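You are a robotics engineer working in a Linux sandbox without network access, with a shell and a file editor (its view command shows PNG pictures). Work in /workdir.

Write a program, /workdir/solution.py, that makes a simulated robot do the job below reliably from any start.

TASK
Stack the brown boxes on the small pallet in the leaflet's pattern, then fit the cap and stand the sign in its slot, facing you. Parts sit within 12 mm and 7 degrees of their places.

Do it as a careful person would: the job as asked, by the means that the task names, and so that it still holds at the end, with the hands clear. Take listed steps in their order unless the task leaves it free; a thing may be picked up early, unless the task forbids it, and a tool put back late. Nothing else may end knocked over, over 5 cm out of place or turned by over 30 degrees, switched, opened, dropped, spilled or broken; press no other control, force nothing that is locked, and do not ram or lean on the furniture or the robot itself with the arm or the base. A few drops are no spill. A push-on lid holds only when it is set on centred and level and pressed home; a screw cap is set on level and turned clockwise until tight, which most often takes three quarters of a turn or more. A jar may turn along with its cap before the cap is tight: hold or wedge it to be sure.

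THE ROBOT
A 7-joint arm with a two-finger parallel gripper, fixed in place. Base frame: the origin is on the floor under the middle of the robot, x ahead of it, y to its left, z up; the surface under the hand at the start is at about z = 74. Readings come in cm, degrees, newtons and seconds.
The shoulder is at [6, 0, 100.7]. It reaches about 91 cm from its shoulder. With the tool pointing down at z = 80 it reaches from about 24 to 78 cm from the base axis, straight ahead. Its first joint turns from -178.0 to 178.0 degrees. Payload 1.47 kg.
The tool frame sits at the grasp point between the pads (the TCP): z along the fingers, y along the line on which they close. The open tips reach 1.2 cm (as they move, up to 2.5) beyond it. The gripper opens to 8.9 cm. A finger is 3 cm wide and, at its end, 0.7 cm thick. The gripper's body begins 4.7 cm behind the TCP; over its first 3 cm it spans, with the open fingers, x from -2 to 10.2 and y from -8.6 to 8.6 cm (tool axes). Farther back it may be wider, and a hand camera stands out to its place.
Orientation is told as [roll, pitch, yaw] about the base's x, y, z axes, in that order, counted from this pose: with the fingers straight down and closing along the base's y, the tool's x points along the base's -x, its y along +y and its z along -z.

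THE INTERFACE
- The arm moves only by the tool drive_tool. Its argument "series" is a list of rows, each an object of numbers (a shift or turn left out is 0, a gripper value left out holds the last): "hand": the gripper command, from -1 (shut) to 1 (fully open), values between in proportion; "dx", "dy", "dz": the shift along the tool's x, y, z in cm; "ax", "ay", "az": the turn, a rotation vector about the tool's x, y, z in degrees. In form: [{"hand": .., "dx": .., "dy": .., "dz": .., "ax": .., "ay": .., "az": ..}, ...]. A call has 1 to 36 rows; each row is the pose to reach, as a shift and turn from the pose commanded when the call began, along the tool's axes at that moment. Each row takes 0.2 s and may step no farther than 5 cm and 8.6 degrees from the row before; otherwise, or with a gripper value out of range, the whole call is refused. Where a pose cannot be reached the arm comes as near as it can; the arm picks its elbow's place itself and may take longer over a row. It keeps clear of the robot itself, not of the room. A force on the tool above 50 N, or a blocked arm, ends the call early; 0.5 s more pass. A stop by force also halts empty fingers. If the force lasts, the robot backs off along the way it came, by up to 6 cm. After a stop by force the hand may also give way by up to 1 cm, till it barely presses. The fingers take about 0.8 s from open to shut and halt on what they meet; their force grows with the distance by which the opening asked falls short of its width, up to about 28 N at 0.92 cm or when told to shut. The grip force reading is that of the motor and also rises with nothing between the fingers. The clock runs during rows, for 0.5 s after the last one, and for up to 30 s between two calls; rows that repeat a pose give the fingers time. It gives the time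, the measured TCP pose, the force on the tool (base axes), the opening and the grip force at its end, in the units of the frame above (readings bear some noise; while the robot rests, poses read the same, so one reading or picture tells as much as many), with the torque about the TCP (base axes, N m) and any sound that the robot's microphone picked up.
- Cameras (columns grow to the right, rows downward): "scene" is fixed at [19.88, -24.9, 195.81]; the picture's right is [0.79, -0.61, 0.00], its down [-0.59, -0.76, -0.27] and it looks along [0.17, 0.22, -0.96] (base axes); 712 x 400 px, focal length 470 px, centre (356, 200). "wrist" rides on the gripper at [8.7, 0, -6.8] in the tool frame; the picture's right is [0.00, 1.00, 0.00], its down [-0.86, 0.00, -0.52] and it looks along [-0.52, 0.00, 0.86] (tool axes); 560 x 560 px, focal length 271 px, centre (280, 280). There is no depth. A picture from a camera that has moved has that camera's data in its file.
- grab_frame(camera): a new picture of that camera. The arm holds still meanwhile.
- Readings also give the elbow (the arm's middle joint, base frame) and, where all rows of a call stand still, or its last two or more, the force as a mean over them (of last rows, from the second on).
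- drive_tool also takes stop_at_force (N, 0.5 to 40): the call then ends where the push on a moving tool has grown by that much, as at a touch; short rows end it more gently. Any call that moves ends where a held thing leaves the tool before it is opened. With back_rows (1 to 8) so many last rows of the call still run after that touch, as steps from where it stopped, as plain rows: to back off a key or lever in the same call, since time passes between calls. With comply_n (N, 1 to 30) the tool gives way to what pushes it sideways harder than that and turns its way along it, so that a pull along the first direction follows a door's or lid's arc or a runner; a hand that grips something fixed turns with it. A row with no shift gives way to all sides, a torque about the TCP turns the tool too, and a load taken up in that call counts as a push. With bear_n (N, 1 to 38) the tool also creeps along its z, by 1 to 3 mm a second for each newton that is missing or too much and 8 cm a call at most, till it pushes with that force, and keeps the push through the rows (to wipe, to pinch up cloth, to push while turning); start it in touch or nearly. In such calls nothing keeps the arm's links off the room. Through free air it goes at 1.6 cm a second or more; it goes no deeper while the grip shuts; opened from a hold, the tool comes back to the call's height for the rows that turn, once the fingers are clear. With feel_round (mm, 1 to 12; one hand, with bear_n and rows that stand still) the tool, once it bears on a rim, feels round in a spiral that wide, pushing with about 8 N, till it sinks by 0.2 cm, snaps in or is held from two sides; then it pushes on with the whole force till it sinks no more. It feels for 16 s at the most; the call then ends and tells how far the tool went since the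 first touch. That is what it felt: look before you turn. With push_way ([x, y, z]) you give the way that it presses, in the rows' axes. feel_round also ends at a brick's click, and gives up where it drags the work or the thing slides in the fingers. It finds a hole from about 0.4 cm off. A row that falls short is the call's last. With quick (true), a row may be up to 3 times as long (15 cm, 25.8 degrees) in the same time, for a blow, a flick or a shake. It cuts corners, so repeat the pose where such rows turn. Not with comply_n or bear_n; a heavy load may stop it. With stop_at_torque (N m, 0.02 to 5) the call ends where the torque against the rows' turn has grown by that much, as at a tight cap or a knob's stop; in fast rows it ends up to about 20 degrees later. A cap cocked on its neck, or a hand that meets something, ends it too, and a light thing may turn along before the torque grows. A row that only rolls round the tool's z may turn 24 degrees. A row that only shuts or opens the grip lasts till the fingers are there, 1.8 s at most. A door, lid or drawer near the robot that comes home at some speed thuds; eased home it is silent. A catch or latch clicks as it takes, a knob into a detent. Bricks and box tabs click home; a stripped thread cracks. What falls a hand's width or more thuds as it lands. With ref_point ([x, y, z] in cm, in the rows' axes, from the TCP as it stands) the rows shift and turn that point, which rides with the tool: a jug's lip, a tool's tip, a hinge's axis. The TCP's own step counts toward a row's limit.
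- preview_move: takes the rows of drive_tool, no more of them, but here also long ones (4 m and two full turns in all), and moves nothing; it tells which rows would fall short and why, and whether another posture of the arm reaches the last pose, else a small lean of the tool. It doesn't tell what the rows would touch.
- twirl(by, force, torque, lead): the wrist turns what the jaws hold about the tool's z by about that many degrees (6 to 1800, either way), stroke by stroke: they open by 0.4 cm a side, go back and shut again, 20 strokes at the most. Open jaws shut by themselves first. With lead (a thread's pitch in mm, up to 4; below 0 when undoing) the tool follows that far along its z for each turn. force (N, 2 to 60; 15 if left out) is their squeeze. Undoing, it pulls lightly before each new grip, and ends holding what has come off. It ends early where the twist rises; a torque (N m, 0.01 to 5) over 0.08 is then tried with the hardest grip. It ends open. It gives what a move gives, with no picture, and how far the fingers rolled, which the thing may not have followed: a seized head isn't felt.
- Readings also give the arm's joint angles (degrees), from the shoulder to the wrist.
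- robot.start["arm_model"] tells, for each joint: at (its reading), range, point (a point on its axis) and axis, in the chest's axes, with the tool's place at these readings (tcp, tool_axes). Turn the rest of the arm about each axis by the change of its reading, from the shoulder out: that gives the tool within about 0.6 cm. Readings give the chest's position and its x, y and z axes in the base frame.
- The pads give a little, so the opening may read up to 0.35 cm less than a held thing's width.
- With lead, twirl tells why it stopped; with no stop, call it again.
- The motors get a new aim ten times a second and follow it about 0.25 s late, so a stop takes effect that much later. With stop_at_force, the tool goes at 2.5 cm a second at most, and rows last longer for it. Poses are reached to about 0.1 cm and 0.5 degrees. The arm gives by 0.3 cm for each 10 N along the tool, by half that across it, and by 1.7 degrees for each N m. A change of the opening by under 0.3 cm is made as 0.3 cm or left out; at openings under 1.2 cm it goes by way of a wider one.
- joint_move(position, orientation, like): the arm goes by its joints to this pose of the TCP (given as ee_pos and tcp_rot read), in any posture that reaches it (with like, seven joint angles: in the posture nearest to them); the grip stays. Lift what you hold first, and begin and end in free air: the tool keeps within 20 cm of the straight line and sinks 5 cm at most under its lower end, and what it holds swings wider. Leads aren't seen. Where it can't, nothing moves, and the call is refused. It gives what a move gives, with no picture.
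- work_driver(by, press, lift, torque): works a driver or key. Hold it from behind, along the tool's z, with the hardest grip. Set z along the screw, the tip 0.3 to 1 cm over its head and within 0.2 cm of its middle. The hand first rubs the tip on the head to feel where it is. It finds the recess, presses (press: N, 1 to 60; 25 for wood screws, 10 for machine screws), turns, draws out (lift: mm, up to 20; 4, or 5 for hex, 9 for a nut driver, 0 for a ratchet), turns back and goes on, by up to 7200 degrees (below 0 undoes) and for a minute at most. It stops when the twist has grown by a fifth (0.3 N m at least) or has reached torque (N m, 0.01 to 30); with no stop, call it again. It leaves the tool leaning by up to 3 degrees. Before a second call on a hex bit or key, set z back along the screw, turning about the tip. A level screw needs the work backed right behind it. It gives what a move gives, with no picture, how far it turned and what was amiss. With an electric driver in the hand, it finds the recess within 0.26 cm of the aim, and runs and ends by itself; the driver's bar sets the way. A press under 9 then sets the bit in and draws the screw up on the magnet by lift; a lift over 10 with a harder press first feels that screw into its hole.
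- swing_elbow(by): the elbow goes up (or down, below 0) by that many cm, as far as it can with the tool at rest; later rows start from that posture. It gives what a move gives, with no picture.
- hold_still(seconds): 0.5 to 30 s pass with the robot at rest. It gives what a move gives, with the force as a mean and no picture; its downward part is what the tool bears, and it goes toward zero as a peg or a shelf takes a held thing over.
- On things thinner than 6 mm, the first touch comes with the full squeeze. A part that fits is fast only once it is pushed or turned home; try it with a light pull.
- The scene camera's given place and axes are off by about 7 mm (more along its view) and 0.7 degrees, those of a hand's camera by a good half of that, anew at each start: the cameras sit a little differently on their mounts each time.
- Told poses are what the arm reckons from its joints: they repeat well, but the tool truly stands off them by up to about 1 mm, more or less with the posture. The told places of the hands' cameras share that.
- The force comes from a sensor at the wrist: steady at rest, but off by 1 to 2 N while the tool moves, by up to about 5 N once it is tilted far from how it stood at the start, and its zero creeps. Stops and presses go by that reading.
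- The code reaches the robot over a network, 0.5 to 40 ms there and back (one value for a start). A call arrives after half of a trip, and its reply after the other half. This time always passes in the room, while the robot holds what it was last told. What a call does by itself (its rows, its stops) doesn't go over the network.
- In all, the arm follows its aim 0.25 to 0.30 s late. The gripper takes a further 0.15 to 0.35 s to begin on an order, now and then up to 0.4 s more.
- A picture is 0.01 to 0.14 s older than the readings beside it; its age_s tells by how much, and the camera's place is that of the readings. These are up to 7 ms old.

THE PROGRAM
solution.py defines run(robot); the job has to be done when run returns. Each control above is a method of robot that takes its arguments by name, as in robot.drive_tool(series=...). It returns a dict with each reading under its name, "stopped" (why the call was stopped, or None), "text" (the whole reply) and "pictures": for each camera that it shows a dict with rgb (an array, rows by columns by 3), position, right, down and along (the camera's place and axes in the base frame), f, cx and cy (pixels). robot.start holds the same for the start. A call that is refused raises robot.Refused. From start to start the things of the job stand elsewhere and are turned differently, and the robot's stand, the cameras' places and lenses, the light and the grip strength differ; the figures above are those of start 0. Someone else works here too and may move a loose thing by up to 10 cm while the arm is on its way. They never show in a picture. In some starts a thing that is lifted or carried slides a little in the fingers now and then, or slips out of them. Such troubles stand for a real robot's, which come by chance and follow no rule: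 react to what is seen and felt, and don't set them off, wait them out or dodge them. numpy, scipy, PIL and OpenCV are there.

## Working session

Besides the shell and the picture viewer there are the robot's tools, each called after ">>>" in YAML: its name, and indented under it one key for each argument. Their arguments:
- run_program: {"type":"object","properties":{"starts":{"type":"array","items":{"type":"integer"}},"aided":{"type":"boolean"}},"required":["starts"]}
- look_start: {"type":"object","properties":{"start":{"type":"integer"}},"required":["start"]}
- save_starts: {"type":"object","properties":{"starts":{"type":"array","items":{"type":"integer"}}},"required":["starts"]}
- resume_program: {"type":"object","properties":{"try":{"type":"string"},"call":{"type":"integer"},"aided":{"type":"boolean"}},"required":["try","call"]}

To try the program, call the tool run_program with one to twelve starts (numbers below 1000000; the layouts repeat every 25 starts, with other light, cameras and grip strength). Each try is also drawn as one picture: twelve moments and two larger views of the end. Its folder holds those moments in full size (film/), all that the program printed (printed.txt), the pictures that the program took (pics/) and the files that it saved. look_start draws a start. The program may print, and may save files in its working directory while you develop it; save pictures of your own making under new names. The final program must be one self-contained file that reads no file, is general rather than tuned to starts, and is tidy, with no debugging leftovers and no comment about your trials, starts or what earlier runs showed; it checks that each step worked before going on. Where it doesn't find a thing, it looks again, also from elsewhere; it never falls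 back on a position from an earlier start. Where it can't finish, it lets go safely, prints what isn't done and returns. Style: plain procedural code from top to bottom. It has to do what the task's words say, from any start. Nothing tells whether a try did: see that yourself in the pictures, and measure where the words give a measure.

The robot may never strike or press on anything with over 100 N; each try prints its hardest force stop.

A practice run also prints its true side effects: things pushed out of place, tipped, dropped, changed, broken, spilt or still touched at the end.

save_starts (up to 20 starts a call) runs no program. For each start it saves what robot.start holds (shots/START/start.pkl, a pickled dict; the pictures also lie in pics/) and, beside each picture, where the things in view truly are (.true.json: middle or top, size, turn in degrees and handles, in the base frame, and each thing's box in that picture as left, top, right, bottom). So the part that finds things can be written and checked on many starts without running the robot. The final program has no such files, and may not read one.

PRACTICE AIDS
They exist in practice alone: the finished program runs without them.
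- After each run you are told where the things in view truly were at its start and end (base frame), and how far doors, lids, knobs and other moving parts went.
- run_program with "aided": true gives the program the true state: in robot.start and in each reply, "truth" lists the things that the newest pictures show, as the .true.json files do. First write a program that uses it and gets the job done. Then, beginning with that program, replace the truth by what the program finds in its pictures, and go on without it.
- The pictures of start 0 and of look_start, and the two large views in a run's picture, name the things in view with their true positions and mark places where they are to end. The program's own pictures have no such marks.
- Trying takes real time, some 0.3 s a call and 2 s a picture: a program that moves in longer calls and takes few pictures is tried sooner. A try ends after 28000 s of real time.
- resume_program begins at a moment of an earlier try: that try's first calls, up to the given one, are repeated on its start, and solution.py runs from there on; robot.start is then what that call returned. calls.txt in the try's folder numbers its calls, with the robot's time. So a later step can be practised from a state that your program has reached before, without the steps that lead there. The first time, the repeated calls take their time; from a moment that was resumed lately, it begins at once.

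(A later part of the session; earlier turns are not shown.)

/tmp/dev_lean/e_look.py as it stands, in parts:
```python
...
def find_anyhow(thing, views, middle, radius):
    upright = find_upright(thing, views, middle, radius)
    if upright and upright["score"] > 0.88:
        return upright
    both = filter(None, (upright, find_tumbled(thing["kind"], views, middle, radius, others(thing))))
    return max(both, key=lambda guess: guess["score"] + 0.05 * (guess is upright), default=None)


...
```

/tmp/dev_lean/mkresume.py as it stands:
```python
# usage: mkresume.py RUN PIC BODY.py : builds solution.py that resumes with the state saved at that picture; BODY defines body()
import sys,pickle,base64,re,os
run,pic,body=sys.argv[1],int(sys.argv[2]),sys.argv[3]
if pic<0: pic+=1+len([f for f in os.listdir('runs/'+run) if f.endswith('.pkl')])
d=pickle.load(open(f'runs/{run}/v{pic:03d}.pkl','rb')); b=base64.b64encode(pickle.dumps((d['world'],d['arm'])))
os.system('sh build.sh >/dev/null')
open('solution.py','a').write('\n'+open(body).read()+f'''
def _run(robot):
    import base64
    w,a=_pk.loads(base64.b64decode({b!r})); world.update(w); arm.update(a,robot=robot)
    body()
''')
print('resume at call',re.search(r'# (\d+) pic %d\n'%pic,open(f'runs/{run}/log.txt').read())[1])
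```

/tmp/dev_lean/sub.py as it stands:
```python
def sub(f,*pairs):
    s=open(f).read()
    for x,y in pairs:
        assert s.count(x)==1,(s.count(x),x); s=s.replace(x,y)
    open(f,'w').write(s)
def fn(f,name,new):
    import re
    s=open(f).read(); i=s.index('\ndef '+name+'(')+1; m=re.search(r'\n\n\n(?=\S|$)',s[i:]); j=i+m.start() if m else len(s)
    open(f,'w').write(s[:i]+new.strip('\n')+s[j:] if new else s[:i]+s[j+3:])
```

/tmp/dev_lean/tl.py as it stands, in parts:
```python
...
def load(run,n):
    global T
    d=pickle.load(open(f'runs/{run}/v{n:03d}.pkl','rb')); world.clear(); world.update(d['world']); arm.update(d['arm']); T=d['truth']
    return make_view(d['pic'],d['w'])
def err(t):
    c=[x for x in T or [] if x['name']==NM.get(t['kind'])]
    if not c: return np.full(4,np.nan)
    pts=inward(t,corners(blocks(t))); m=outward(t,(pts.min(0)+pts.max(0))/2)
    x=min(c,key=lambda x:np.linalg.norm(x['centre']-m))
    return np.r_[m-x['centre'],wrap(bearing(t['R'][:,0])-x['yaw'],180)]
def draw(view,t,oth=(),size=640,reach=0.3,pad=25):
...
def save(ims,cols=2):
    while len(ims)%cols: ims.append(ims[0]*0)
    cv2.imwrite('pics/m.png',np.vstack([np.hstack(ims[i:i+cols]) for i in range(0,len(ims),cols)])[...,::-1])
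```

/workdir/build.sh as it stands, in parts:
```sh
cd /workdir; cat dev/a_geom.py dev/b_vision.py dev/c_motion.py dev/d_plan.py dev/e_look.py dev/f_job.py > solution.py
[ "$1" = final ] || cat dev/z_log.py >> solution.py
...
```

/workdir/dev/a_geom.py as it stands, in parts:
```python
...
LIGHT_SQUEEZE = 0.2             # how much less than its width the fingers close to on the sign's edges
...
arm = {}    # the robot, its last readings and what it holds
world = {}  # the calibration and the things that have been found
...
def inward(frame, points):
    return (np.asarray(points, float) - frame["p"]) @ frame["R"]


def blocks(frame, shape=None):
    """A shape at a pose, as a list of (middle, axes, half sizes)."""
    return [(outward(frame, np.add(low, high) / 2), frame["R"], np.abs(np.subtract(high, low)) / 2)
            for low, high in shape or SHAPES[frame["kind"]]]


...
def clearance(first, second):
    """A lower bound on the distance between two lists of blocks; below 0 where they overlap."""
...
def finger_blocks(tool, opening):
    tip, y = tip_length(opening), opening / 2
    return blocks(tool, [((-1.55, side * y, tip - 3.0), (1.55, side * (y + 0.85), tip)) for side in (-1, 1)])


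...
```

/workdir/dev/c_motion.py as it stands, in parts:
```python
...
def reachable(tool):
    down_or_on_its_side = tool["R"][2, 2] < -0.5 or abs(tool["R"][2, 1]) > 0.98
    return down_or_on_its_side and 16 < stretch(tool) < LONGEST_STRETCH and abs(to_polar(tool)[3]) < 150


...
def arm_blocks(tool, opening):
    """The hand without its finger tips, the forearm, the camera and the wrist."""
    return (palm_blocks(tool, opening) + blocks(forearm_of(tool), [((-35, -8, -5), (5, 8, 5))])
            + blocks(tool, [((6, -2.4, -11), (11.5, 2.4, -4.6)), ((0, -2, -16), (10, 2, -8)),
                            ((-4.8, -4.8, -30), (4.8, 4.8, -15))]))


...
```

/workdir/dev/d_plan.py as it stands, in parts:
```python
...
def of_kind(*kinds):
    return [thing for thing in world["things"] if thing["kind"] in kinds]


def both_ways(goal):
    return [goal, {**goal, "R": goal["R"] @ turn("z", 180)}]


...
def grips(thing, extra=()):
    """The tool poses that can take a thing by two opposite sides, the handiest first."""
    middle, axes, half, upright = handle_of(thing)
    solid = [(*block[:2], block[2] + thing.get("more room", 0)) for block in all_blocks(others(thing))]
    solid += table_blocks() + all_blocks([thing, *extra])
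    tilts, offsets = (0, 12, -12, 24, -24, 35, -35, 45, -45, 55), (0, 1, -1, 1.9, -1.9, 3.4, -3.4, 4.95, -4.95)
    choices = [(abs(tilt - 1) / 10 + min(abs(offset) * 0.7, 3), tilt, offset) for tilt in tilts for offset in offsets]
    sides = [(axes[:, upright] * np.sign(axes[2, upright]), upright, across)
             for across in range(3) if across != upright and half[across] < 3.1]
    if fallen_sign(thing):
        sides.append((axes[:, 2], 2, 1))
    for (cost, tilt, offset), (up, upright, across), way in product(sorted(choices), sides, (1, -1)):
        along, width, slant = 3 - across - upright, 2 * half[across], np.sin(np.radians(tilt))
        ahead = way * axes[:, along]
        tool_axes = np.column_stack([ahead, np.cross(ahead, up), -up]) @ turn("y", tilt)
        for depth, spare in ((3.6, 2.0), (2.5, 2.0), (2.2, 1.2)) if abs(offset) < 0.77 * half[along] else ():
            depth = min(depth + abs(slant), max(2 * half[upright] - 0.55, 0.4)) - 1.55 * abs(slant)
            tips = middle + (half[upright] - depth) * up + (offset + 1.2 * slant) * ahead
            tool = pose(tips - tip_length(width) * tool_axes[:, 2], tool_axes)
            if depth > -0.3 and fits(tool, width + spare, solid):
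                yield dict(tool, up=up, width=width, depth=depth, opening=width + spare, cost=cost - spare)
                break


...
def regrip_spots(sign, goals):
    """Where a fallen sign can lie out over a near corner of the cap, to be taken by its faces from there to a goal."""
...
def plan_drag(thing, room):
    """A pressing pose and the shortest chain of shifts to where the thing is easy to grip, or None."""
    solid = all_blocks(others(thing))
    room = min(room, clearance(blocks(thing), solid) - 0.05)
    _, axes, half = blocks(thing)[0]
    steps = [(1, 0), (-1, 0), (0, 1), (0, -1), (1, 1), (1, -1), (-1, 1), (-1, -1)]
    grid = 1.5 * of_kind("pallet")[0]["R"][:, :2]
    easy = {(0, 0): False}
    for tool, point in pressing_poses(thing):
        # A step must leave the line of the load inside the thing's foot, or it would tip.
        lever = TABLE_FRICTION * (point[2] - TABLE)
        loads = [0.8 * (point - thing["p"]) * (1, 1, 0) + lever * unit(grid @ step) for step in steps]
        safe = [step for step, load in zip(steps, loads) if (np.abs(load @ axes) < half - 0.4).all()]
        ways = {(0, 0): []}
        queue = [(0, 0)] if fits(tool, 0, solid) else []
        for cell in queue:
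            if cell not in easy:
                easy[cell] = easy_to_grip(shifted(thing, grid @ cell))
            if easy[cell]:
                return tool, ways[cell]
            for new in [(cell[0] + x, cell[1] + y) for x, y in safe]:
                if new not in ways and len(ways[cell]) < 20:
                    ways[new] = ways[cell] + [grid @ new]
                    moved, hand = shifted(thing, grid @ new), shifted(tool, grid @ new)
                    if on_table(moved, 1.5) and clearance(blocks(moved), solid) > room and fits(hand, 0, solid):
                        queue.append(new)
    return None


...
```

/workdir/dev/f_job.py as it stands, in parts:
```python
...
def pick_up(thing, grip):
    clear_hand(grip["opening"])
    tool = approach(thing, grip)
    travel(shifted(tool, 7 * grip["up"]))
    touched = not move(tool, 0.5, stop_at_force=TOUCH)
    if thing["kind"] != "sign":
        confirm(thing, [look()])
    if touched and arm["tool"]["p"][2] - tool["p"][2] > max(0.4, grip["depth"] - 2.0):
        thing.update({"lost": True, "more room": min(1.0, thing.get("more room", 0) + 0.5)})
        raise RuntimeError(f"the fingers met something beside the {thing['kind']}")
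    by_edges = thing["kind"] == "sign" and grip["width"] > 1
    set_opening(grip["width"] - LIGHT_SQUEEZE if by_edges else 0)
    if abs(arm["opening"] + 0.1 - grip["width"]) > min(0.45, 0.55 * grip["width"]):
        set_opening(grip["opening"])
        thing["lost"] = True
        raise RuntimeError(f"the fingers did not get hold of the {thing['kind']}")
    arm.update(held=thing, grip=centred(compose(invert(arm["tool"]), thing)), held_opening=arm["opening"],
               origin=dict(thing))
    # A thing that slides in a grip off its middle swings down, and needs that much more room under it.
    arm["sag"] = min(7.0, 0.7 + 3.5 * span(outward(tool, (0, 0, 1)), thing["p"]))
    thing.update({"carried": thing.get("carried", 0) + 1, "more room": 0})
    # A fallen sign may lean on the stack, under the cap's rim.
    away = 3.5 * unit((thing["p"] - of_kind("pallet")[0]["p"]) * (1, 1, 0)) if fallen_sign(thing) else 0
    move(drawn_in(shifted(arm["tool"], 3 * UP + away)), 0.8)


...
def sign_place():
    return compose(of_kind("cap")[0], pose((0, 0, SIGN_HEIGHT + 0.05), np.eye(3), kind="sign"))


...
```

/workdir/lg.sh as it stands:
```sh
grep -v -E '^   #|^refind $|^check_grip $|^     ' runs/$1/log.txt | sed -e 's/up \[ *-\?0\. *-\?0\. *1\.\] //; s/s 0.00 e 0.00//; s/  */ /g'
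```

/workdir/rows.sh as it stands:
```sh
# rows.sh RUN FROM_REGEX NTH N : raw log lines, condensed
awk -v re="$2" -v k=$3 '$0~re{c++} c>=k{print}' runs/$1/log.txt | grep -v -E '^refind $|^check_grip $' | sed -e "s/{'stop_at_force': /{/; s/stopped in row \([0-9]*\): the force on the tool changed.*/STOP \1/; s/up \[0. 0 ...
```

```bash
cd /workdir && sh lg.sh 026_start11 | cut -c1-170; sh lg.sh 027_start5 | cut -c1-170 | head -5; cat > t.py <<'E'
exec(open('dev/tl.py').read())
vs=[load('027_start5',n) for n in (1,2,3,4)]
sign=of_kind('sign')[0]
f=find_anyhow(sign,vs,np.r_[sign['p'][:2],78],24); sign.update(f,lost=False); print(sign['p'],sign['R'],err(sign))
pickle.dump(world,open('/tmp/w27.pkl','wb'))
save([draw(v,sign,size=400,pad=60) for v in vs],4)
print(len(list(grips(sign))), len(regrip_spots(sign,both_ways(sign_place()))))
E
python3 t.py
```

```text
search sign14 [ 67.05 19.24 103.84] -0.0 up [-0.11 -0. 0.99] s 0.85 e 0.99
search -> sign14 [66.51 12.47 74.24] -165.2 up [ 0. -1. 0.01] s 0.97 e 0.97 ERR [0.16 0.03 0.01] -0 tilt 90
pick_up sign14 [66.51 12.47 74.24] -165.2 up [ 0. -1. 0.01] s 0.97 e 0.97 grip [-4.95 -1.88 -3. ] [ 0.38 -0.29 0.06 0. ] open 8.0
refind -> True sign14 [66.49 12.48 74.24] -165.2 up [ 0. -1. 0.01] s 1.00 e 1.00 moved [-0.02 0. 0. ] miss 0.02 ERR [0.14 0.04 0.01] -0 tilt 90
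set_down sign14 [49.56 14.6 90. ] 179.6 up [ 0. -1. 0.] s 0.97 e 0.97
check_grip -> [0. 0. 0.] [0. 0. 0.] ERR [-16. 2.23 27.15] -16 tilt 90
refind -> False sign14 [49.56 14.6 90. ] 179.6 up [ 0. -1. 0.] s 1.00 e 1.00 moved [0. 0. 0.] miss 0.00 ERR [-15.81 2.2 15.8 ] -16 tilt 90
search sign14 [49.56 14.6 90. ] 179.6 up [ 0. -1. 0.] s 1.00 e 1.00
search -> sign14 [66.6 12.56 74.19] 15.6 up [0. 1. 0.01] s 0.96 e 0.97 ERR [ 0.09 0.01 -0.04] -0 tilt 90
pick_up sign14 [66.6 12.56 74.19] 15.6 up [0. 1. 0.01] s 0.96 e 0.97 grip [ 4.95 1.88 -3. ] [ 1.01 -0.37 -0.11 0. ] open 8.0
refind -> True sign14 [66.54 12.56 74.19] 15.5 up [0. 1. 0.01] s 1.00 e 1.00 moved [-0.05 -0. 0. ] miss 0.06 ERR [ 0.05 0.01 -0.04] -1 tilt 90
set_down sign14 [49.56 14.6 90. ] -0.4 up [-0. 1. 0.] s 0.96 e 0.97
check_grip -> [-0.03 0. 0. ] [ 0. -0.07 0. ] ERR [-0.01 -0.01 -0.06] -0 tilt 90
refind -> True sign14 [49.58 14.69 90. ] -0.4 up [-0. 1. 0.] s 1.00 e 1.00 moved [0.02 0.09 0. ] miss 0.10 ERR [ 0.01 -0.01 -0.1 ] 1 tilt 90
untwist 
pick_up sign14 [49.58 14.69 90. ] -0.4 up [-0. 1. 0.] s 1.00 e 1.00 grip [ 3.4 0. -0.04] [-17.82 85.68 -27.54 0. ] open 2.4
refind -> True sign14 [49.66 14.7 90. ] -0.6 up [-0. 1. 0.] s 1.00 e 1.00 moved [0.07 0.01 0. ] miss 0.09 ERR [ 0.1 0. -0.1] 0 tilt 90
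refind -> True cap1 [49.69 28.39 89.8 ] -45.3 s 0.98 e 1.00 moved [ 0.03 -0. 0. ] miss 0.04 ERR [0.09 0.09 0.02] -0 tilt 0
slot_in sign [49.69 28.39 98.05] -45.3 
refind -> True sign14 [49.75 28.43 98.05] -45.3 s 0.98 e 0.98 moved [0.06 0.04 0. ] miss 0.08 ERR [ 0.05 0.03 -0.05] -0 tilt 0
search sign14 [ 54.94 -22.23 103.74] 58.6 s 0.82 e 0.99
search -> sign14 [ 62.21 -28.22 74.15] 12.8 up [ 0. 0.98 -0.18] s 1.00 e 0.99 ERR [ 0.12 0.02 -0.03] -0 tilt 100
drag sign14 [ 62.21 -28.22 74.15] 12.8 up [ 0. 0.98 -0.18] s 1.00 e 0.99
TROUBLE there is no way to get at the sign
drag sign14 [ 62.21 -28.22 74.15] 12.8 up [ 0. 0.98 -0.18] s 1.00 e 0.99
[ 62.21 -28.22  74.15] [[ 0.98  0.04  0.22]
 [ 0.22 -0.17 -0.96]
 [ 0.    0.98 -0.18]] [ 0.12  0.02 -0.03 -0.21]
0 4
```

View /workdir/pics/m.png

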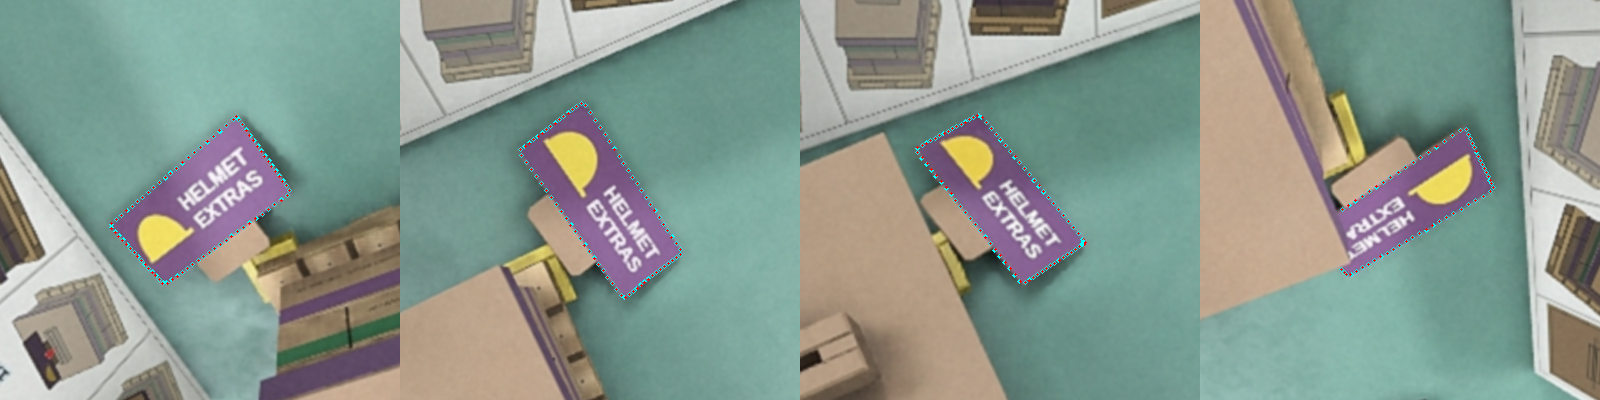

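```bash
cd /workdir && sh rows.sh 026_start11 '^pick_up' 1 22 | tail -16;  sh rows.sh 026_start11 '^pick_up' 2 12 | tail -5; sh rows.sh 023_start13 '^pick_up' 1 16 | tail -9; cat > t.py <<'E'
exec(open('dev/tl.py').read())
load('027_start5',1); world.update(pickle.load(open('/tmp/w27.pkl','rb')))
sign=of_kind('sign')[0]
_f=fits
def fits(tool,op,solid):
    if op>5 and abs(inward(sign,tool['p'])[0])>4 : print(inward(sign,tool['p']),op,reachable(tool),round(clearance(finger_blocks(tool,op),solid),2),round(clearance(arm_blocks(tool,op),solid),2))
    return _f(tool,op,solid)
list(grips(sign))
E
python3 t.py | uniq | grep True
```

```text
 # 16 pic 6
refind -> True sign14 [66.49 12.48 74.24] -165.2 up [ 0. -1. 0.01] s 1.00 e 1.00 moved [-0.02 0. 0. ] miss 0.02 ERR [0.14 0.04 0.01] -0 tilt 90
 # 17 16 [70.41, 16.67, 83.23] [0.2, -0.4, -165.3] F [-0.6, -0.1, 0.4] w 7.99 [ 35 52 -34 69 28 67 -14] el 115 
 # 18 15 {4.0} [70.43, 16.75, 76.3] [0.0, 0.0, -165.2] F [-0.2, -0.1, -0.2] w 7.99 [ 35 58 -32 71 32 60 -16] el 113 
 # 19 1 [70.45, 16.78, 76.5] [-0.2, 0.1, -165.2] F [-0.8, -0.3, 2.5] w 5.81 [ 35 58 -32 71 32 60 -16] el 113 
 # 20 7 [72.99, 14.34, 79.32] [0.0, 0.0, -165.2] F [-0.4, 0.0, 0.1] w 5.81 [ 30 60 -32 62 30 66 -16] el 112 
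set_down sign14 [49.56 14.6 90. ] 179.6 up [ 0. -1. 0.] s 0.97 e 0.97
 # 21 16 [54.44, 17.6, 103.67] [0.0, 0.2, 179.8] F [0.0, -0.2, 0.1] w 5.81 [ 61 10 -45 97 7 76 15] el 129 
 # 22 pic 7
check_grip -> [0. 0. 0.] [0. 0. 0.] ERR [-16. 2.23 27.15] -16 tilt 90
 # 23 4 [54.63, 17.57, 96.7] [-0.1, 0.3, 179.3] F [-0.2, -0.4, 0.0] w 5.81 [ 60 12 -43 106 9 65 14] el 129 
 # 24 9 {4.0} [54.59, 17.54, 92.79] [0.0, 0.2, 179.8] F [-0.6, 0.1, 0.3] w 5.81 [ 62 15 -45 110 12 60 11] el 128 
 # 25 2 {6} [54.55, 17.64, 92.7] [0.0, 0.2, 179.8] F [-0.3, -0.2, 0.3] w 5.81 [ 62 15 -45 110 12 60 12] el 128 
 # 26 12 {4.0} [54.54, 17.5, 92.02] [-0.2, 0.0, 179.5] F [-0.4, -0.4, 1.1] w 5.81 [ 61 15 -45 111 13 59 11] el 128 STOP 9
 # 27 1 [54.54, 17.5, 92.02] [-0.2, 0.0, 179.5] F [-0.3, -0.3, 0.2] w 6.99 [ 61 15 -45 111 13 59 11] el 128 
 # 28 4 [54.52, 17.55, 102.0] [-0.2, 0.1, 179.5] F [0.0, -0.1, -0.1] w 6.99 [ 61 10 -45 100 7 73 15] el 129 
refind -> True sign14 [66.54 12.56 74.19] 15.5 up [0. 1. 0.01] s 1.00 e 1.00 moved [-0.05 -0. 0. ] miss 0.06 ERR [ 0.05 0.01 -0.04] -1 tilt 90
 # 55 16 [70.32, 16.86, 83.2] [0.1, -0.1, -164.5] F [-0.1, 0.0, 0.2] w 7.99 [ 45 60 -55 68 48 74 -22] el 113 
 # 56 15 {4.0} [70.44, 16.87, 76.29] [0.4, 0.5, -164.5] F [0.0, -0.2, 0.4] w 7.99 [ 45 65 -51 70 50 66 -24] el 110 
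 # 57 1 [70.44, 16.87, 76.29] [0.4, 0.5, -164.5] F [0.0, -0.2, 0.4] w 5.99 [ 45 65 -51 70 50 66 -24] el 110 
 # 58 7 [73.04, 14.45, 79.24] [0.4, 0.5, -164.5] F [-0.2, -0.4, 0.5] w 5.99 [ 38 66 -51 61 48 71 -23] el 110 
 # 19 9 [68.89, -18.33, 83.25] [-0.2, 12.3, 147.8] F [0.4, 0.4, -0.1] w 7.99 [ -8 36 -10 93 4 39 15] el 121 
 # 20 15 {4.0} [69.02, -18.32, 76.34] [-0.7, 12.0, 147.7] F [0.3, 0.6, -0.2] w 7.99 [-10 44 -7 93 3 32 15] el 118 
 # 21 1 [69.02, -18.33, 76.37] [-0.6, 12.0, 147.8] F [0.1, 0.1, 0.2] w 5.99 [-10 44 -7 93 3 32 15] el 118 
 # 22 5 [69.01, -18.27, 79.36] [-0.7, 12.1, 147.8] F [0.5, 0.5, -0.5] w 5.99 [-9 40 -7 93 3 35 15] el 120 
set_down sign14 [48.66 13.52 80.9 ] 0.1 up [-0. 0.56 0.83] s 0.97 e 0.98
 # 23 36 [69.0, -18.33, 98.43] [-0.6, 12.1, 147.7] F [0.3, 0.1, -0.1] w 5.8 [-9 28 -9 81 2 60 16] el 124 stopped in row 6: the held thing left the tool; the commanded pos
TROUBLE the sign slipped out of the fingers
search sign14 [ 66.48 -13.18 96.22] 147.8 up [-0.01 1. 0.01] s 0.99 e 0.99
 # 24 1 [69.0, -18.33, 98.41] [-0.6, 12.1, 147.7] F [0.5, 0.0, -0.3] w 8.87 [-9 28 -9 81 2 60 16] el 124 
[-4.95  1.88 -3.  ] 8.0 True 0.14 0.95
[-4.95  1.88 -3.  ] 7.2 True -0.04 1.29
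[ 4.95  1.88 -3.  ] 8.0 True 0.17 2.22
[ 4.95  1.88 -3.  ] 7.2 True -0.0 2.24
[ 4.95  1.88 -3.  ] 8.0 True 0.17 -3.45
[ 4.95  1.88 -3.  ] 7.2 True -0.0 -3.45
[-4.95  1.88 -3.  ] 8.0 True 0.14 0.95
[-4.95  1.88 -3.  ] 7.2 True -0.04 1.29
[-5.13  2.16 -3.  ] 8.0 True 0.13 1.27
[-5.13  2.16 -3.  ] 7.2 True -0.04 1.6
[ 4.77  2.16 -3.  ] 8.0 True 0.16 -1.19
[ 4.77  2.16 -3.  ] 7.2 True -0.01 -1.19
[-4.77  2.16 -3.  ] 8.0 True 0.14 0.71
[-4.77  2.16 -3.  ] 7.2 True -0.03 1.07
[-4.77  2.16 -3.  ] 8.0 True 0.14 0.71
[-4.77  2.16 -3.  ] 7.2 True -0.03 1.07
[ 4.77  2.16 -3.  ] 8.0 True 0.16 1.88
[ 4.77  2.16 -3.  ] 7.2 True -0.01 2.19
[-5.13  2.16 -3.  ] 8.0 True 0.13 1.27
[-5.13  2.16 -3.  ] 7.2 True -0.04 1.6
[-5.31  2.33 -3.  ] 8.0 True 0.09 1.55
[-5.31  2.33 -3.  ] 7.2 True -0.06 1.87
[ 4.59  2.33 -3.  ] 8.0 True 0.12 1.03
[ 4.59  2.33 -3.  ] 7.2 True -0.03 1.27
[-4.59  2.33 -3.  ] 8.0 True 0.1 0.57
[-4.59  2.33 -3.  ] 7.2 True -0.05 0.91
[-4.59  2.33 -3.  ] 8.0 True 0.1 0.57
[-4.59  2.33 -3.  ] 7.2 True -0.05 0.91
[ 4.59  2.33 -3.  ] 8.0 True 0.12 1.03
[ 4.59  2.33 -3.  ] 7.2 True -0.03 1.43
[-5.31  2.33 -3.  ] 8.0 True 0.09 1.55
[-5.31  2.33 -3.  ] 7.2 True -0.06 1.87
```

```bash
cd /workdir && python3 - <<'E'
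import sys; sys.path.insert(0,'dev')
from sub import *
sub('dev/f_job.py',
('''    if abs(arm["opening"] + 0.1 - grip["width"]) > min(0.45, 0.55 * grip["width"]):
''','''    give = grip["width"] - arm["opening"]
    if abs(give - 0.1) > min(0.45, 0.55 * grip["width"]) or (by_edges and give > 0.7 * LIGHT_SQUEEZE):
'''))
sub('dev/d_plan.py',
('''        for depth, spare in ((3.6, 2.0), (2.5, 2.0), (2.2, 1.2)) if abs(offset) < 0.77 * half[along] else ():
''','''        bites = ((3.6, 2.0), (2.5, 2.0), (2.2, 1.2)) if half[upright] > 0.5 else ((0.4, 2.0), (0.4, 2.8))
        for depth, spare in bites if abs(offset) < 0.77 * half[along] else ():
'''),
('''    _, axes, half = blocks(thing)[0]
    steps''','''    middle, axes, half = blocks(thing)[0]
    steps'''),
('''(point - thing["p"]) * (1, 1, 0) + lever''','''(point - middle) * (1, 1, 0) + lever'''),
('''(np.abs(load @ axes) < half - 0.4).all()''','''(np.abs(load @ axes) < np.maximum(half - 0.4, 0.4)).all()'''))
E
python3 dev/mkresume.py 020_start5 77 body.py; cat dev/z_drop.py drop.sh
```

```text
resume at call 300

# ==== practice only: drops things on purpose to test the recovery
_sd=set_down; _rng=np.random.default_rng(); _todo=set(DROPS())
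def set_down(goal):
    t=arm['held']
    if t['name'] not in _todo: return _sd(goal)
    _todo.remove(t['name'])
    a,b=to_polar(arm['tool']),to_polar(tool_for(shifted(goal,(7+arm['sag'])*UP))); s=_rng.choice(SHARES); tilt=_rng.choice(TILTS)
    p=a+s*(b-a); p[2]=max(b[2],89) if tilt else b[2]; tool=from_polar(p); tool['R']=tool['R']@turn('y',tilt*np.sign(np.cos(np.radians(p[3]))))
    while min(room_for(tool,7,obstacles(t)),clearance(blocks(compose(tool,arm['grip'])),obstacles(t)))<2: tool=shifted(tool,UP)
    travel(tool); _log('DROP',_th(t),s,tilt); print('DROP',t['kind'],s,tilt)
    arm['held']=None; t['lost']=True; set_opening(arm['opening']+0.5)
    raise RuntimeError('dropped')

_pu=pick_up
def pick_up(t,g):
    _pu(t,g)
    if t['kind']=='sign' and t['name'] in _todo: set_down(shifted(sign_place(),-2*UP))
    if t['kind']=='sign' and t['carried']==1:
        d,a=_rng.choice([1.2,1.8]),_rng.choice([0,4,-7]); print('SLIDE',d,a)
        arm['grip']=compose(pose((0,0,-d),turn('y',a)),arm['grip'])
cd /workdir; sh build.sh; echo "$1" >> solution.py; cat dev/z_drop.py >> solution.py; python3 -c "import solution"
```

>>> resume_program:
  try: "020_start5"
  call: 300
  aided: true

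```text
start 5: the program ran to its end; ended at 1076 s after 190 calls; force stops 0; side effects: none; picture: runs/028_start5/film.png
truly, at the start (base frame, cm): bell box middle [32.1, -12.1, 76.6], turned -59.0 degrees; bell box middle [55.6, 25.7, 76.6], turned 8.0 degrees; bell box middle [39.6, -33.6, 76.6], turned 12.0 degrees; bell box middle [36.6, 34.1, 76.6], turned -151.0 degrees; lamp box middle [44.2, 5.0, 76.1], turned -3.0 degrees; lamp box middle [62.0, 8.2, 76.1], turned -13.0 degrees; lamp box middle [31.5, 5.9, 76.1], turned 133.0 degrees; lamp box middle [36.8, -60.3, 76.1], turned 0.0 degrees; pad box middle [39.9, 19.7, 75.6], turned 40.0 degrees; pad box middle [52.1, 42.4, 75.6], turned 158.0 degrees; pad box middle [50.1, 33.4, 75.6], turned 5.0 degrees; pad box middle [35.1, -47.0, 75.6], turned 30.0 degrees; pallet cap middle [57.7, -39.5, 76.3], turned 86.0 degrees; header sign middle [54.0, -50.5, 78.5], turned 0.0 degrees; small pallet middle [50.0, -10.0, 75.5], turned -90.0 degrees
truly, at the end (base frame, cm): bell box middle [44.5, -12.7, 79.6], turned -90.0 degrees; bell box middle [52.7, -15.6, 79.6], turned 0.0 degrees; lamp box middle [47.5, -15.6, 84.3], turned 0.0 degrees; pallet cap middle [50.2, -10.1, 89.7], turned 90.0 degrees; header sign middle [61.3, -24.2, 74.9], turned 13.0 degrees; leaflet middle [80.0, -28.0, 87.3], turned -94.0 degrees; small pallet middle [50.0, -10.0, 75.5], turned -90.0 degrees
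T the sign slipped out of the fingers
['standing the sign']
calls 190 pics 69 cpu 112
```

```bash
cd /workdir && sh lg.sh 028_start5 | cut -c1-170 | head -14; sh rows.sh 028_start5 '^pick_up' 1 18 | tail -12
```

```text
search sign14 [ 54.94 -22.23 103.74] 58.6 s 0.82 e 0.99
search -> sign14 [ 62.21 -28.21 74.18] -167.2 up [-0. -0.98 -0.18] s 1.00 e 0.99 ERR [0.11 0.02 0.01] -0 tilt 100
pick_up sign14 [ 62.21 -28.21 74.18] -167.2 up [-0. -0.98 -0.18] s 1.00 e 0.99 grip [-1. -1.88 -3. ] [-143.01 8.27 6.03 -0. ] open 8.8
refind -> True sign14 [ 62.17 -28.2 74.18] -167.2 up [-0. -0.98 -0.18] s 1.00 e 1.00 moved [-0.03 0.01 0. ] miss 0.04 ERR [0.08 0.04 0.01] -0 tilt 100
set_down sign14 [40.42 -0.21 90. ] 45.3 up [ 0. -1. 0.] s 1.00 e 0.99
check_grip -> [0. 0. 0.] [0. 0. 0.] ERR [-17.7 21.38 26.44] 32 tilt 100
refind -> False sign14 [40.42 -0.21 90. ] 45.3 up [ 0. -1. 0.] s 1.00 e 1.00 moved [0. 0. 0.] miss 0.00 ERR [-17.86 21.2 15.1 ] 32 tilt 100
search sign14 [40.42 -0.21 90. ] 45.3 up [ 0. -1. 0.] s 1.00 e 1.00
search -> sign14 [ 62.23 -28.2 74.17] 12.9 up [ 0. 0.98 -0.18] s 0.99 e 1.00 ERR [0.13 0.04 0. ] -0 tilt 100
untwist 
pick_up sign14 [ 62.23 -28.2 74.17] 12.9 up [ 0. 0.98 -0.18] s 0.99 e 1.00 grip [ 1. 1.88 -3. ] [-142.95 8.28 6.01 -0. ] open 8.8
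refind -> True sign14 [ 62.19 -28.18 74.17] 12.8 up [ 0. 0.98 -0.18] s 1.00 e 1.00 moved [-0.03 0.02 0. ] miss 0.04 ERR [0.09 0.06 0. ] -0 tilt 100
set_down sign14 [40.42 -0.21 90. ] -134.7 up [-0. 1. 0.] s 0.99 e 1.00
check_grip -> [0. 0. 0.] [0. 0. 0.] ERR [-18. 21.19 26.4 ] 32 tilt 100
refind -> True sign14 [ 62.17 -28.2 74.18] -167.2 up [-0. -0.98 -0.18] s 1.00 e 1.00 moved [-0.03 0.01 0. ] miss 0.04 ERR [0.08 0.04 0.01] -0 tilt 100
 # 16 25 [61.84, -27.96, 86.4] [4.4, -8.5, 61.3] F [-0.5, 0.2, -0.5] w 8.87 [ 3 52 -53 74 48 80 66] el 116 
 # 17 10 [62.8, -26.67, 83.49] [10.1, -0.1, 12.8] F [0.1, 0.1, -0.2] w 8.87 [ 5 59 -58 71 53 83 115] el 113 
 # 18 16 {4.0} [62.48, -25.56, 76.55] [10.1, -0.1, 12.8] F [0.2, 0.2, 0.1] w 8.87 [ 6 63 -54 76 56 76 113] el 111 
 # 19 1 [62.61, -25.57, 76.95] [10.7, -0.4, 12.8] F [-0.1, 1.0, 5.1] w 5.88 [ 6 63 -54 75 56 77 113] el 111 
 # 20 7 [64.41, -28.49, 79.57] [10.6, -0.3, 12.8] F [-0.1, 0.0, -0.2] w 5.8 [ -2 65 -53 63 54 82 117] el 110 
set_down sign14 [40.42 -0.21 90. ] 45.3 up [ 0. -1. 0.] s 1.00 e 0.99
 # 21 32 [47.99, -7.02, 103.54] [-1.9, -1.4, 177.2] F [0.1, -0.2, -0.1] w 5.8 [ 50 -16 -53 115 -11 77 3] el 130 
 # 22 10 [41.91, -2.96, 103.58] [0.3, -0.5, -135.1] F [0.1, -0.1, -0.4] w 5.8 [ 53 -35 -44 127 -24 81 -26] el 127 
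 # 23 pic 7
check_grip -> [0. 0. 0.] [0. 0. 0.] ERR [-17.7 21.38 26.44] 32 tilt 100
 # 24 4 [41.72, -3.15, 96.62] [-0.2, -0.4, -134.6] F [0.2, 0.1, -0.1] w 5.8 [ 53 -34 -50 137 -27 70 -26] el 127 
```

```bash
cd /workdir && python3 - <<'E'
import sys; sys.path.insert(0,'dev')
from sub import *
sub('dev/d_plan.py',
('''        bites = ((3.6, 2.0), (2.5, 2.0), (2.2, 1.2)) if half[upright] > 0.5 else ((0.4, 2.0), (0.4, 2.8))
''','''        bites = ((3.6, 2.0), (2.5, 2.0), (2.2, 1.2))
        if half[upright] < 0.5:  # a sign that lies flat is taken by the edges of one end, beside its tab
            bites = ((0.4, 2.0), (0.4, 2.8)) if abs(offset) > 4.5 and abs(tilt) < 30 else ()
'''),
('if depth > -0.3 and fits','if fits'))
sub('dev/f_job.py',('give > 0.7 * LIGHT_SQUEEZE','give > LIGHT_SQUEEZE / 2'))
E
python3 dev/mkresume.py 020_start5 77 body.py
```

```text
resume at call 300
```

>>> resume_program:
  try: "020_start5"
  call: 300
  aided: true

```text
start 5: the program ran to its end; ended at 706 s after 54 calls; force stops 0; side effects: none; picture: runs/029_start5/film.png
truly, at the start (base frame, cm): bell box middle [32.1, -12.1, 76.6], turned -59.0 degrees; bell box middle [55.6, 25.7, 76.6], turned 8.0 degrees; bell box middle [39.6, -33.6, 76.6], turned 12.0 degrees; bell box middle [36.6, 34.1, 76.6], turned -151.0 degrees; lamp box middle [44.2, 5.0, 76.1], turned -3.0 degrees; lamp box middle [62.0, 8.2, 76.1], turned -13.0 degrees; lamp box middle [31.5, 5.9, 76.1], turned 133.0 degrees; lamp box middle [36.8, -60.3, 76.1], turned 0.0 degrees; pad box middle [39.9, 19.7, 75.6], turned 40.0 degrees; pad box middle [52.1, 42.4, 75.6], turned 158.0 degrees; pad box middle [50.1, 33.4, 75.6], turned 5.0 degrees; pad box middle [35.1, -47.0,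 75.6], turned 30.0 degrees; pallet cap middle [57.7, -39.5, 76.3], turned 86.0 degrees; header sign middle [54.0, -50.5, 78.5], turned 0.0 degrees; small pallet middle [50.0, -10.0, 75.5], turned -90.0 degrees
truly, at the end (base frame, cm): bell box middle [44.5, -12.7, 79.6], turned -90.0 degrees; bell box middle [47.5, -4.4, 79.6], turned -180.0 degrees; lamp box middle [47.5, -15.6, 84.3], turned 0.0 degrees; lamp box middle [44.4, -7.4, 84.3], turned -90.0 degrees; pallet cap middle [50.2, -10.0, 89.7], turned 90.0 degrees; header sign middle [50.2, -10.0, 94.0], turned -90.0 degrees; small pallet middle [50.0, -10.0, 75.5], turned -90.0 degrees
[]
calls 54 pics 14 cpu 10
```

```bash
cd /workdir && sh drop.sh 'DROPS=lambda:[14]; SHARES=[.1,.3,.6,.8,.95]; TILTS=[0]'; sed -i 's/world\["table"\]/TABLE/g; s/world\[.table.\]/TABLE/g' dev/tp.py; timeout 550 python3 dev/tp.py 2>&1 | cut -c1-160 | tail -30
```

```text
1673 solution.py
0 b b b b lt12 l l l p p p p c s 0.4
1 b b b b l l l l pt35 p p Dp87/12/t52 Dp80/7/t30 Dp74/1/t30 p c st12 2.9
2 b b b b lt24 l l l p p p p c st12 0.3
3 b b b b l l l l p p p Dp81/9/t30 Dp75/3/t30 p c s 2.2
4 b b Rpn b b l l l Dl80/15/t30 Dl79/9/t30 Dl74/3/t30 l p p p p c s 3.6
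5 b b b b l l lt24 l p p p p c s 1.0
6 b b b b l ln l l pt24 p p p c s 0.3
7 b b b Rl Db80/13/t30 Db78/7/t30 b l l l l p p p Dp80/5/t30 p c st12 6.0
8 b b b b lt45 l l Rp Dl78/4/t30 l p p pn p c st12 2.4
9 b b b Rp Rp Db78/4/t30 bt12 lt24 l l l p p p p c s 3.1
10 bt12 b b b l l l l pt24 pt12 p pt12n c s 1.3
11 b b b b lt12 l l l p p p p c st12 0.5
12 b b b b lt12 l ln l p p p p c st24 0.4
13 bt12 b b b l l l l pt12 p p p c s 0.4
14 b b b b l l l Dl74/4/t30 lt35n pt12 p p pt12 c st12 2.7
15 b b b b l l l Dl77/6/t30 lt12 pt24 p p p c s 1.7
16 bt45 b b b lt24 lt12 l l p p p p c st24 0.4
17 bt12 b b b l l l l p p p Dp82/3/t30 pt12 c st12 0.9
18 b b b Rl Db73/4/t30 b lt24 l l l p p p p c st12 1.6
19 bt12 b b b l l l l p p p p c s 0.4
20 bt35 b b b l l l l pt12 p p p c st12 0.3
21 b b b b lt24 ln l l pt12 p p p c s 0.6
22 b b Rl b b l l l l p p p p c s 1.4
23 b b b b lt12 l l l p p p p c s 0.3
24 b b b b l l l l p p p p c s 0.9
```

>>> run_program:
  starts: [400,402,406,410,416,419,422,423]
  aided: true

```text
start 400: the program ran to its end; ended at 887 s after 435 calls; force stops 0; side effects: none; picture: runs/030_start400/film.png
truly, at the start (base frame, cm): bell box middle [73.0, 3.3, 76.6], turned -149.0 degrees; bell box middle [53.4, 46.3, 76.6], turned -176.0 degrees; bell box middle [35.2, -33.1, 76.6], turned 7.0 degrees; bell box middle [34.6, 41.4, 76.6], turned -104.0 degrees; lamp box middle [32.0, 6.0, 76.1], turned -112.0 degrees; lamp box middle [37.1, 30.6, 76.1], turned -3.0 degrees; lamp box middle [32.8, -18.9, 76.1], turned 145.0 degrees; lamp box middle [55.9, -55.4, 76.1], turned -28.0 degrees; pad box middle [38.9, 18.5, 75.6], turned -23.0 degrees; pad box middle [66.7, 18.2, 75.6], turned -16.0 degrees; pad box middle [57.0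, 33.8, 75.6], turned 141.0 degrees; pad box middle [40.6, -45.7, 75.6], turned 100.0 degrees; pallet cap middle [54.7, -26.1, 76.3], turned -89.0 degrees; header sign middle [54.0, -45.5, 78.5], turned 0.0 degrees; small pallet middle [50.0, -5.0, 75.5], turned -90.0 degrees; leaflet middle [80.3, -30.1, 87.3], turned -104.0 degrees
truly, at the end (base frame, cm): bell box middle [52.7, -10.6, 79.6], turned -180.0 degrees; bell box middle [44.4, -7.6, 79.6], turned -90.0 degrees; bell box middle [47.5, 0.6, 79.6], turned 180.0 degrees; lamp box middle [44.4, -2.5, 84.3], turned 90.0 degrees; lamp box middle [55.6, -7.7, 84.3], turned -90.0 degrees; lamp box middle [47.5, -10.6, 84.3], turned 180.0 degrees; pad box middle [44.4, -7.7, 88.0], turned -90.0 degrees; pad box middle [52.6, -10.6, 88.0], turned 0.0 degrees; pallet cap middle [50.1, -5.1, 89.7], turned -90.0 degrees; header sign middle [54.0, -21.1, 78.9], turned 54.0 degrees
Trouble: the bell is not where it was
DROP sign 0.6 0
Trouble: dropped
Trouble: the sign was not found
Trouble: the sign was not found
Trouble: the sign was not found
Trouble: the sign was not found
Trouble: the sign was not found
Not done: standing the sign
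calls 435 pics 141 cpu 123

start 402: the program ran to its end; ended at 753 s after 351 calls; force stops 0; side effects: none; picture: runs/030_start402/film.png
truly, at the start (base frame, cm): bell box middle [37.2, 3.2, 76.6], turned 11.0 degrees; bell box middle [50.9, 20.0, 76.6], turned -177.0 degrees; bell box middle [31.4, -31.1, 76.6], turned 60.0 degrees; bell box middle [35.3, 37.0, 76.6], turned 68.0 degrees; lamp box middle [65.8, 4.3, 76.1], turned -177.0 degrees; lamp box middle [36.5, 22.6, 76.1], turned -102.0 degrees; lamp box middle [32.9, -8.7, 76.1], turned -90.0 degrees; lamp box middle [41.3, -65.1, 76.1], turned -168.0 degrees; pad box middle [34.3, 11.0, 75.6], turned 3.0 degrees; pad box middle [50.8, 4.3, 75.6], turned 20.0 degrees; pad box middle [63.3, 25.5, 75.6], turned 105.0 degrees; pad box middle [35.8, -45.9, 75.6], turned -28.0 degrees; pallet cap middle [53.1, -41.8, 76.3], turned -95.0 degrees; header sign middle [54.0, -55.5, 78.5], turned 0.0 degrees
truly, at the end (base frame, cm): bell box middle [44.4, -17.7, 79.6], turned -90.0 degrees; bell box middle [52.7, -20.6, 79.6], turned 180.0 degrees; lamp box middle [55.7, -17.7, 84.3], turned 90.0 degrees; lamp box middle [47.5, -20.6, 84.3], turned -180.0 degrees; pad box middle [44.4, -17.6, 88.0], turned -90.0 degrees; pallet cap middle [50.1, -15.1, 89.7], turned -90.0 degrees; header sign middle [47.6, -46.5, 80.5], turned -30.0 degrees; leaflet middle [76.4, -46.4, 87.3], turned -85.0 degrees
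DROP sign 0.3 0
Trouble: dropped
Trouble: the sign is not where it was
Trouble: the sign is not where it was
Trouble: the sign is not where it was
Trouble: the sign is not where it was
Trouble: the sign is not where it was
Not done: standing the sign
calls 351 pics 100 cpu 85

start 406: the program ran to its end; ended at 619 s after 313 calls; force stops 0; side effects: none; picture: runs/030_start406/film.png
truly, at the start (base frame, cm): bell box middle [44.4, 20.8, 76.6], turned 180.0 degrees; bell box middle [43.6, 48.6, 76.6], turned 3.0 degrees; bell box middle [40.5, -29.5, 76.6], turned 9.0 degrees; bell box middle [45.2, 31.8, 76.6], turned 17.0 degrees; lamp box middle [60.9, 10.5, 76.1], turned -21.0 degrees; lamp box middle [31.4, 32.7, 76.1], turned 13.0 degrees; lamp box middle [33.8, -21.4, 76.1], turned -9.0 degrees; lamp box middle [37.6, -54.3, 76.1], turned 50.0 degrees; pad box middle [35.0, 10.3, 75.6], turned 104.0 degrees; pad box middle [61.7, 26.6, 75.6], turned -56.0 degrees; pad box middle [70.9, 40.1, 75.6], turned -13.0 degrees; pad box middle [32.4, -40.7, 75.6], turned -68.0 degrees; pallet cap middle [57.3, -30.8, 76.3], turned -175.0 degrees; header sign middle [54.0, -45.5, 78.5], turned 0.0 degrees; small pallet middle [50.0, -5.0, 75.5], turned -90.0 degrees
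truly, at the end (base frame, cm): bell box middle [44.4, -7.6, 79.6], turned 90.0 degrees; bell box middle [52.7, -10.6, 79.6], turned 0.0 degrees; bell box middle [47.5, 0.6, 79.6], turned 0.0 degrees; lamp box middle [55.6, -7.6, 84.3], turned -90.0 degrees; lamp box middle [47.4, -10.7, 84.3], turned 0.0 degrees; lamp box middle [44.4, -2.5, 84.3], turned -90.0 degrees; pad box middle [44.4, -7.6, 88.0], turned -90.0 degrees; pallet cap middle [50.1, -5.3, 89.7], turned 90.0 degrees; header sign middle [50.1, -5.4, 94.0], turned -90.0 degrees; small pallet middle [50.0, -5.0, 75.5], turned -90.0 degrees
DROP sign 0.6 0
Trouble: dropped
Done.
calls 313 pics 80 cpu 58

start 410: the program ran to its end; ended at 708 s after 347 calls; force stops 0; side effects: none; picture: runs/030_start410/film.png
truly, at the start (base frame, cm): bell box middle [30.2, 23.0, 76.6], turned -53.0 degrees; bell box middle [19.3, 61.5, 76.6], turned 38.0 degrees; bell box middle [50.4, 7.6, 76.6], turned 45.0 degrees; bell box middle [31.5, 68.3, 76.6], turned 102.0 degrees; lamp box middle [18.4, 42.2, 76.1], turned 109.0 degrees; lamp box middle [7.0, 54.9, 76.1], turned 31.0 degrees; lamp box middle [40.6, 10.6, 76.1], turned 80.0 degrees; lamp box middle [63.5, -2.9, 76.1], turned -54.0 degrees; pad box middle [-4.4, 62.0, 75.6], turned 101.0 degrees; pad box middle [34.3, 48.8, 75.6], turned 61.0 degrees; pad box middle [15.8, 72.5, 75.6], turned 9.0 degrees; pad box middle [86.0, 6.1, 75.6], turned -155.0 degrees; pallet cap middle [65.8, 23.6, 76.3], turned -41.0 degrees; header sign middle [73.9, 9.6, 78.5], turned 45.0 degrees
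truly, at the end (base frame, cm): bell box middle [40.3, 29.6, 79.6], turned 135.0 degrees; bell box middle [36.6, 37.5, 79.6], turned 45.0 degrees; bell box middle [48.3, 33.2, 79.6], turned 45.0 degrees; lamp box middle [48.3, 37.5, 84.3], turned -45.0 degrees; pallet cap middle [42.5, 35.4, 89.7], turned -45.0 degrees; header sign middle [42.4, 35.5, 94.0], turned -45.0 degrees; small pallet middle [42.4, 35.4, 75.5], turned -45.0 degrees
Trouble: the bell slipped out of the fingers
DROP sign 0.1 0
Trouble: dropped
Done.
calls 347 pics 90 cpu 70

start 416: the program ran to its end; ended at 608 s after 311 calls; force stops 0; side effects: none; picture: runs/030_start416/film.png
truly, at the start (base frame, cm): bell box middle [33.7, 33.3, 76.6], turned -6.0 degrees; bell box middle [49.5, 75.2, 76.6], turned -147.0 degrees; bell box middle [61.7, 11.1, 76.6], turned 31.0 degrees; bell box middle [18.6, 53.8, 76.6], turned 20.0 degrees; lamp box middle [52.7, 61.4, 76.1], turned 37.0 degrees; lamp box middle [28.5, 76.1, 76.1], turned -136.0 degrees; lamp box middle [49.4, 17.9, 76.1], turned -164.0 degrees; lamp box middle [77.4, -0.9, 76.1], turned -50.0 degrees; pad box middle [24.1, 44.6, 75.6], turned 64.0 degrees; pad box middle [39.3, 61.6, 75.6], turned -114.0 degrees; pad box middle [12.0, 67.5, 75.6], turned 11.0 degrees; pad box middle [69.2, 5.1, 75.6], turned 43.0 degrees; pallet cap middle [70.2, 26.5, 76.3], turned 49.0 degrees; header sign middle [84.5, 13.1, 78.5], turned 45.0 degrees; small pallet middle [53.0, 38.9, 75.5], turned -45.0 degrees
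truly, at the end (base frame, cm): bell box middle [51.0, 33.0, 79.6], turned -45.0 degrees; bell box middle [47.3, 41.1, 79.6], turned 45.0 degrees; pallet cap middle [53.1, 39.0, 89.7], turned -45.0 degrees; header sign middle [53.1, 39.0, 94.0], turned -45.0 degrees; small pallet middle [53.0, 38.9, 75.5], turned -45.0 degrees
DROP sign 0.95 0
Trouble: dropped
Done.
calls 311 pics 80 cpu 60

start 419: the program ran to its end; ended at 648 s after 332 calls; force stops 0; side effects: none; picture: runs/030_start419/film.png
truly, at the start (base frame, cm): bell box middle [35.3, -11.8, 76.6], turned -143.0 degrees; bell box middle [78.6, -2.8, 76.6], turned 144.0 degrees; bell box middle [4.3, -46.2, 76.6], turned -59.0 degrees; bell box middle [60.4, 11.6, 76.6], turned -5.0 degrees; lamp box middle [56.7, -44.1, 76.1], turned -133.0 degrees; lamp box middle [50.4, 4.1, 76.1], turned -57.0 degrees; lamp box middle [23.5, -23.2, 76.1], turned 26.0 degrees; lamp box middle [-2.8, -64.8, 76.1], turned -136.0 degrees; pad box middle [50.8, -19.3, 75.6], turned -126.0 degrees; pad box middle [56.7, -4.4, 75.6], turned 45.0 degrees; pad box middle [64.2, -19.1, 75.6], turned -153.0 degrees; pad box middle [-1.1, -52.6, 75.6], turned 135.0 degrees; pallet cap middle [20.2, -57.7, 76.3], turned -137.0 degrees; header sign middle [9.6, -66.8, 78.5], turned -45.0 degrees
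truly, at the end (base frame, cm): bell box middle [29.4, -33.4, 79.6], turned 45.0 degrees; bell box middle [37.6, -29.6, 79.6], turned -45.0 degrees; lamp box middle [29.7, -37.5, 84.3], turned -45.0 degrees; lamp box middle [33.3, -29.4, 84.3], turned 45.0 degrees; pallet cap middle [35.2, -35.5, 89.7], turned -135.0 degrees; header sign middle [35.3, -35.5, 94.0], turned -135.0 degrees; small pallet middle [35.4, -35.4, 75.5], turned -135.0 degrees
Trouble: the pad is not where it was
DROP sign 0.8 0
Trouble: dropped
Done.
calls 332 pics 86 cpu 56

start 422: the program ran to its end; ended at 643 s after 328 calls; force stops 0; side effects: none; picture: runs/030_start422/film.png
truly, at the start (base frame, cm): bell box middle [36.7, 15.7, 76.6], turned 67.0 degrees; bell box middle [53.5, 29.5, 76.6], turned -76.0 degrees; bell box middle [38.8, -10.8, 76.6], turned 102.0 degrees; bell box middle [38.7, 51.2, 76.6], turned 101.0 degrees; lamp box middle [55.1, 15.3, 76.1], turned -5.0 degrees; lamp box middle [46.8, 40.6, 76.1], turned 0.0 degrees; lamp box middle [54.9, -49.5, 76.1], turned -108.0 degrees; lamp box middle [43.4, -48.7, 76.1], turned 11.0 degrees; pad box middle [62.8, 42.2, 75.6], turned -32.0 degrees; pad box middle [72.0, 21.4, 75.6], turned 23.0 degrees; pad box middle [45.3, 20.1, 75.6], turned 90.0 degrees; pad box middle [42.3, -31.5, 75.6], turned -26.0 degrees; pallet cap middle [59.3, -28.5, 76.3], turned -177.0 degrees; header sign middle [59.0, -40.5, 78.5], turned 0.0 degrees; small pallet middle [55.0, 0.0, 75.5], turned -90.0 degrees
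truly, at the end (base frame, cm): bell box middle [52.5, 5.6, 79.6], turned 0.0 degrees; bell box middle [49.4, -2.5, 79.6], turned -90.0 degrees; bell box middle [57.7, -5.6, 79.6], turned 0.0 degrees; lamp box middle [49.5, 2.6, 84.3], turned 90.0 degrees; lamp box middle [52.5, -5.6, 84.3], turned 0.0 degrees; lamp box middle [60.6, -2.7, 84.3], turned -90.0 degrees; pad box middle [57.7, -5.6, 88.0], turned 0.0 degrees; pallet cap middle [55.1, 0.0, 89.7], turned 90.0 degrees; header sign middle [55.1, 0.0, 94.0], turned -90.0 degrees; small pallet middle [55.0, 0.0, 75.5], turned -90.0 degrees
DROP sign 0.1 0
Trouble: dropped
Done.
calls 328 pics 84 cpu 64

start 423: the program ran to its end; ended at 636 s after 316 calls; force stops 0; side effects: none; picture: runs/030_start423/film.png
truly, at the start (base frame, cm): bell box middle [38.0, 12.7, 76.6], turned 38.0 degrees; bell box middle [47.9, 39.2, 76.6], turned -35.0 degrees; bell box middle [41.9, -24.3, 76.6], turned 61.0 degrees; bell box middle [41.1, 53.7, 76.6], turned -19.0 degrees; lamp box middle [50.6, 26.0, 76.1], turned 164.0 degrees; lamp box middle [65.7, 49.0, 76.1], turned 37.0 degrees; lamp box middle [36.9, -4.3, 76.1], turned -61.0 degrees; lamp box middle [46.5, -45.6, 76.1], turned -101.0 degrees; pad box middle [37.1, 32.1, 75.6], turned 86.0 degrees; pad box middle [67.8, 29.4, 75.6], turned 140.0 degrees; pad box middle [52.6, 51.9, 75.6], turned -85.0 degrees; pad box middle [41.0, -34.7, 75.6], turned -1.0 degrees; pallet cap middle [60.4, -20.9, 76.3], turned 170.0 degrees; header sign middle [59.0, -40.5, 78.5], turned 0.0 degrees; small pallet middle [55.0, 0.0, 75.5], turned -90.0 degrees
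truly, at the end (base frame, cm): bell box middle [49.3, -2.5, 79.6], turned -90.0 degrees; bell box middle [60.6, 2.6, 79.6], turned 90.0 degrees; bell box middle [52.4, 5.6, 79.6], turned -180.0 degrees; lamp box middle [52.4, -5.7, 84.3], turned 180.0 degrees; lamp box middle [57.7, 5.7, 84.3], turned 0.0 degrees; lamp box middle [49.4, 2.7, 84.3], turned 90.0 degrees; pallet cap middle [55.1, -0.1, 89.7], turned -90.0 degrees; header sign middle [55.1, -0.1, 94.0], turned -90.0 degrees; small pallet middle [55.0, 0.0, 75.5], turned -90.0 degrees
DROP sign 0.8 0
Trouble: dropped
Done.
calls 316 pics 80 cpu 62
```

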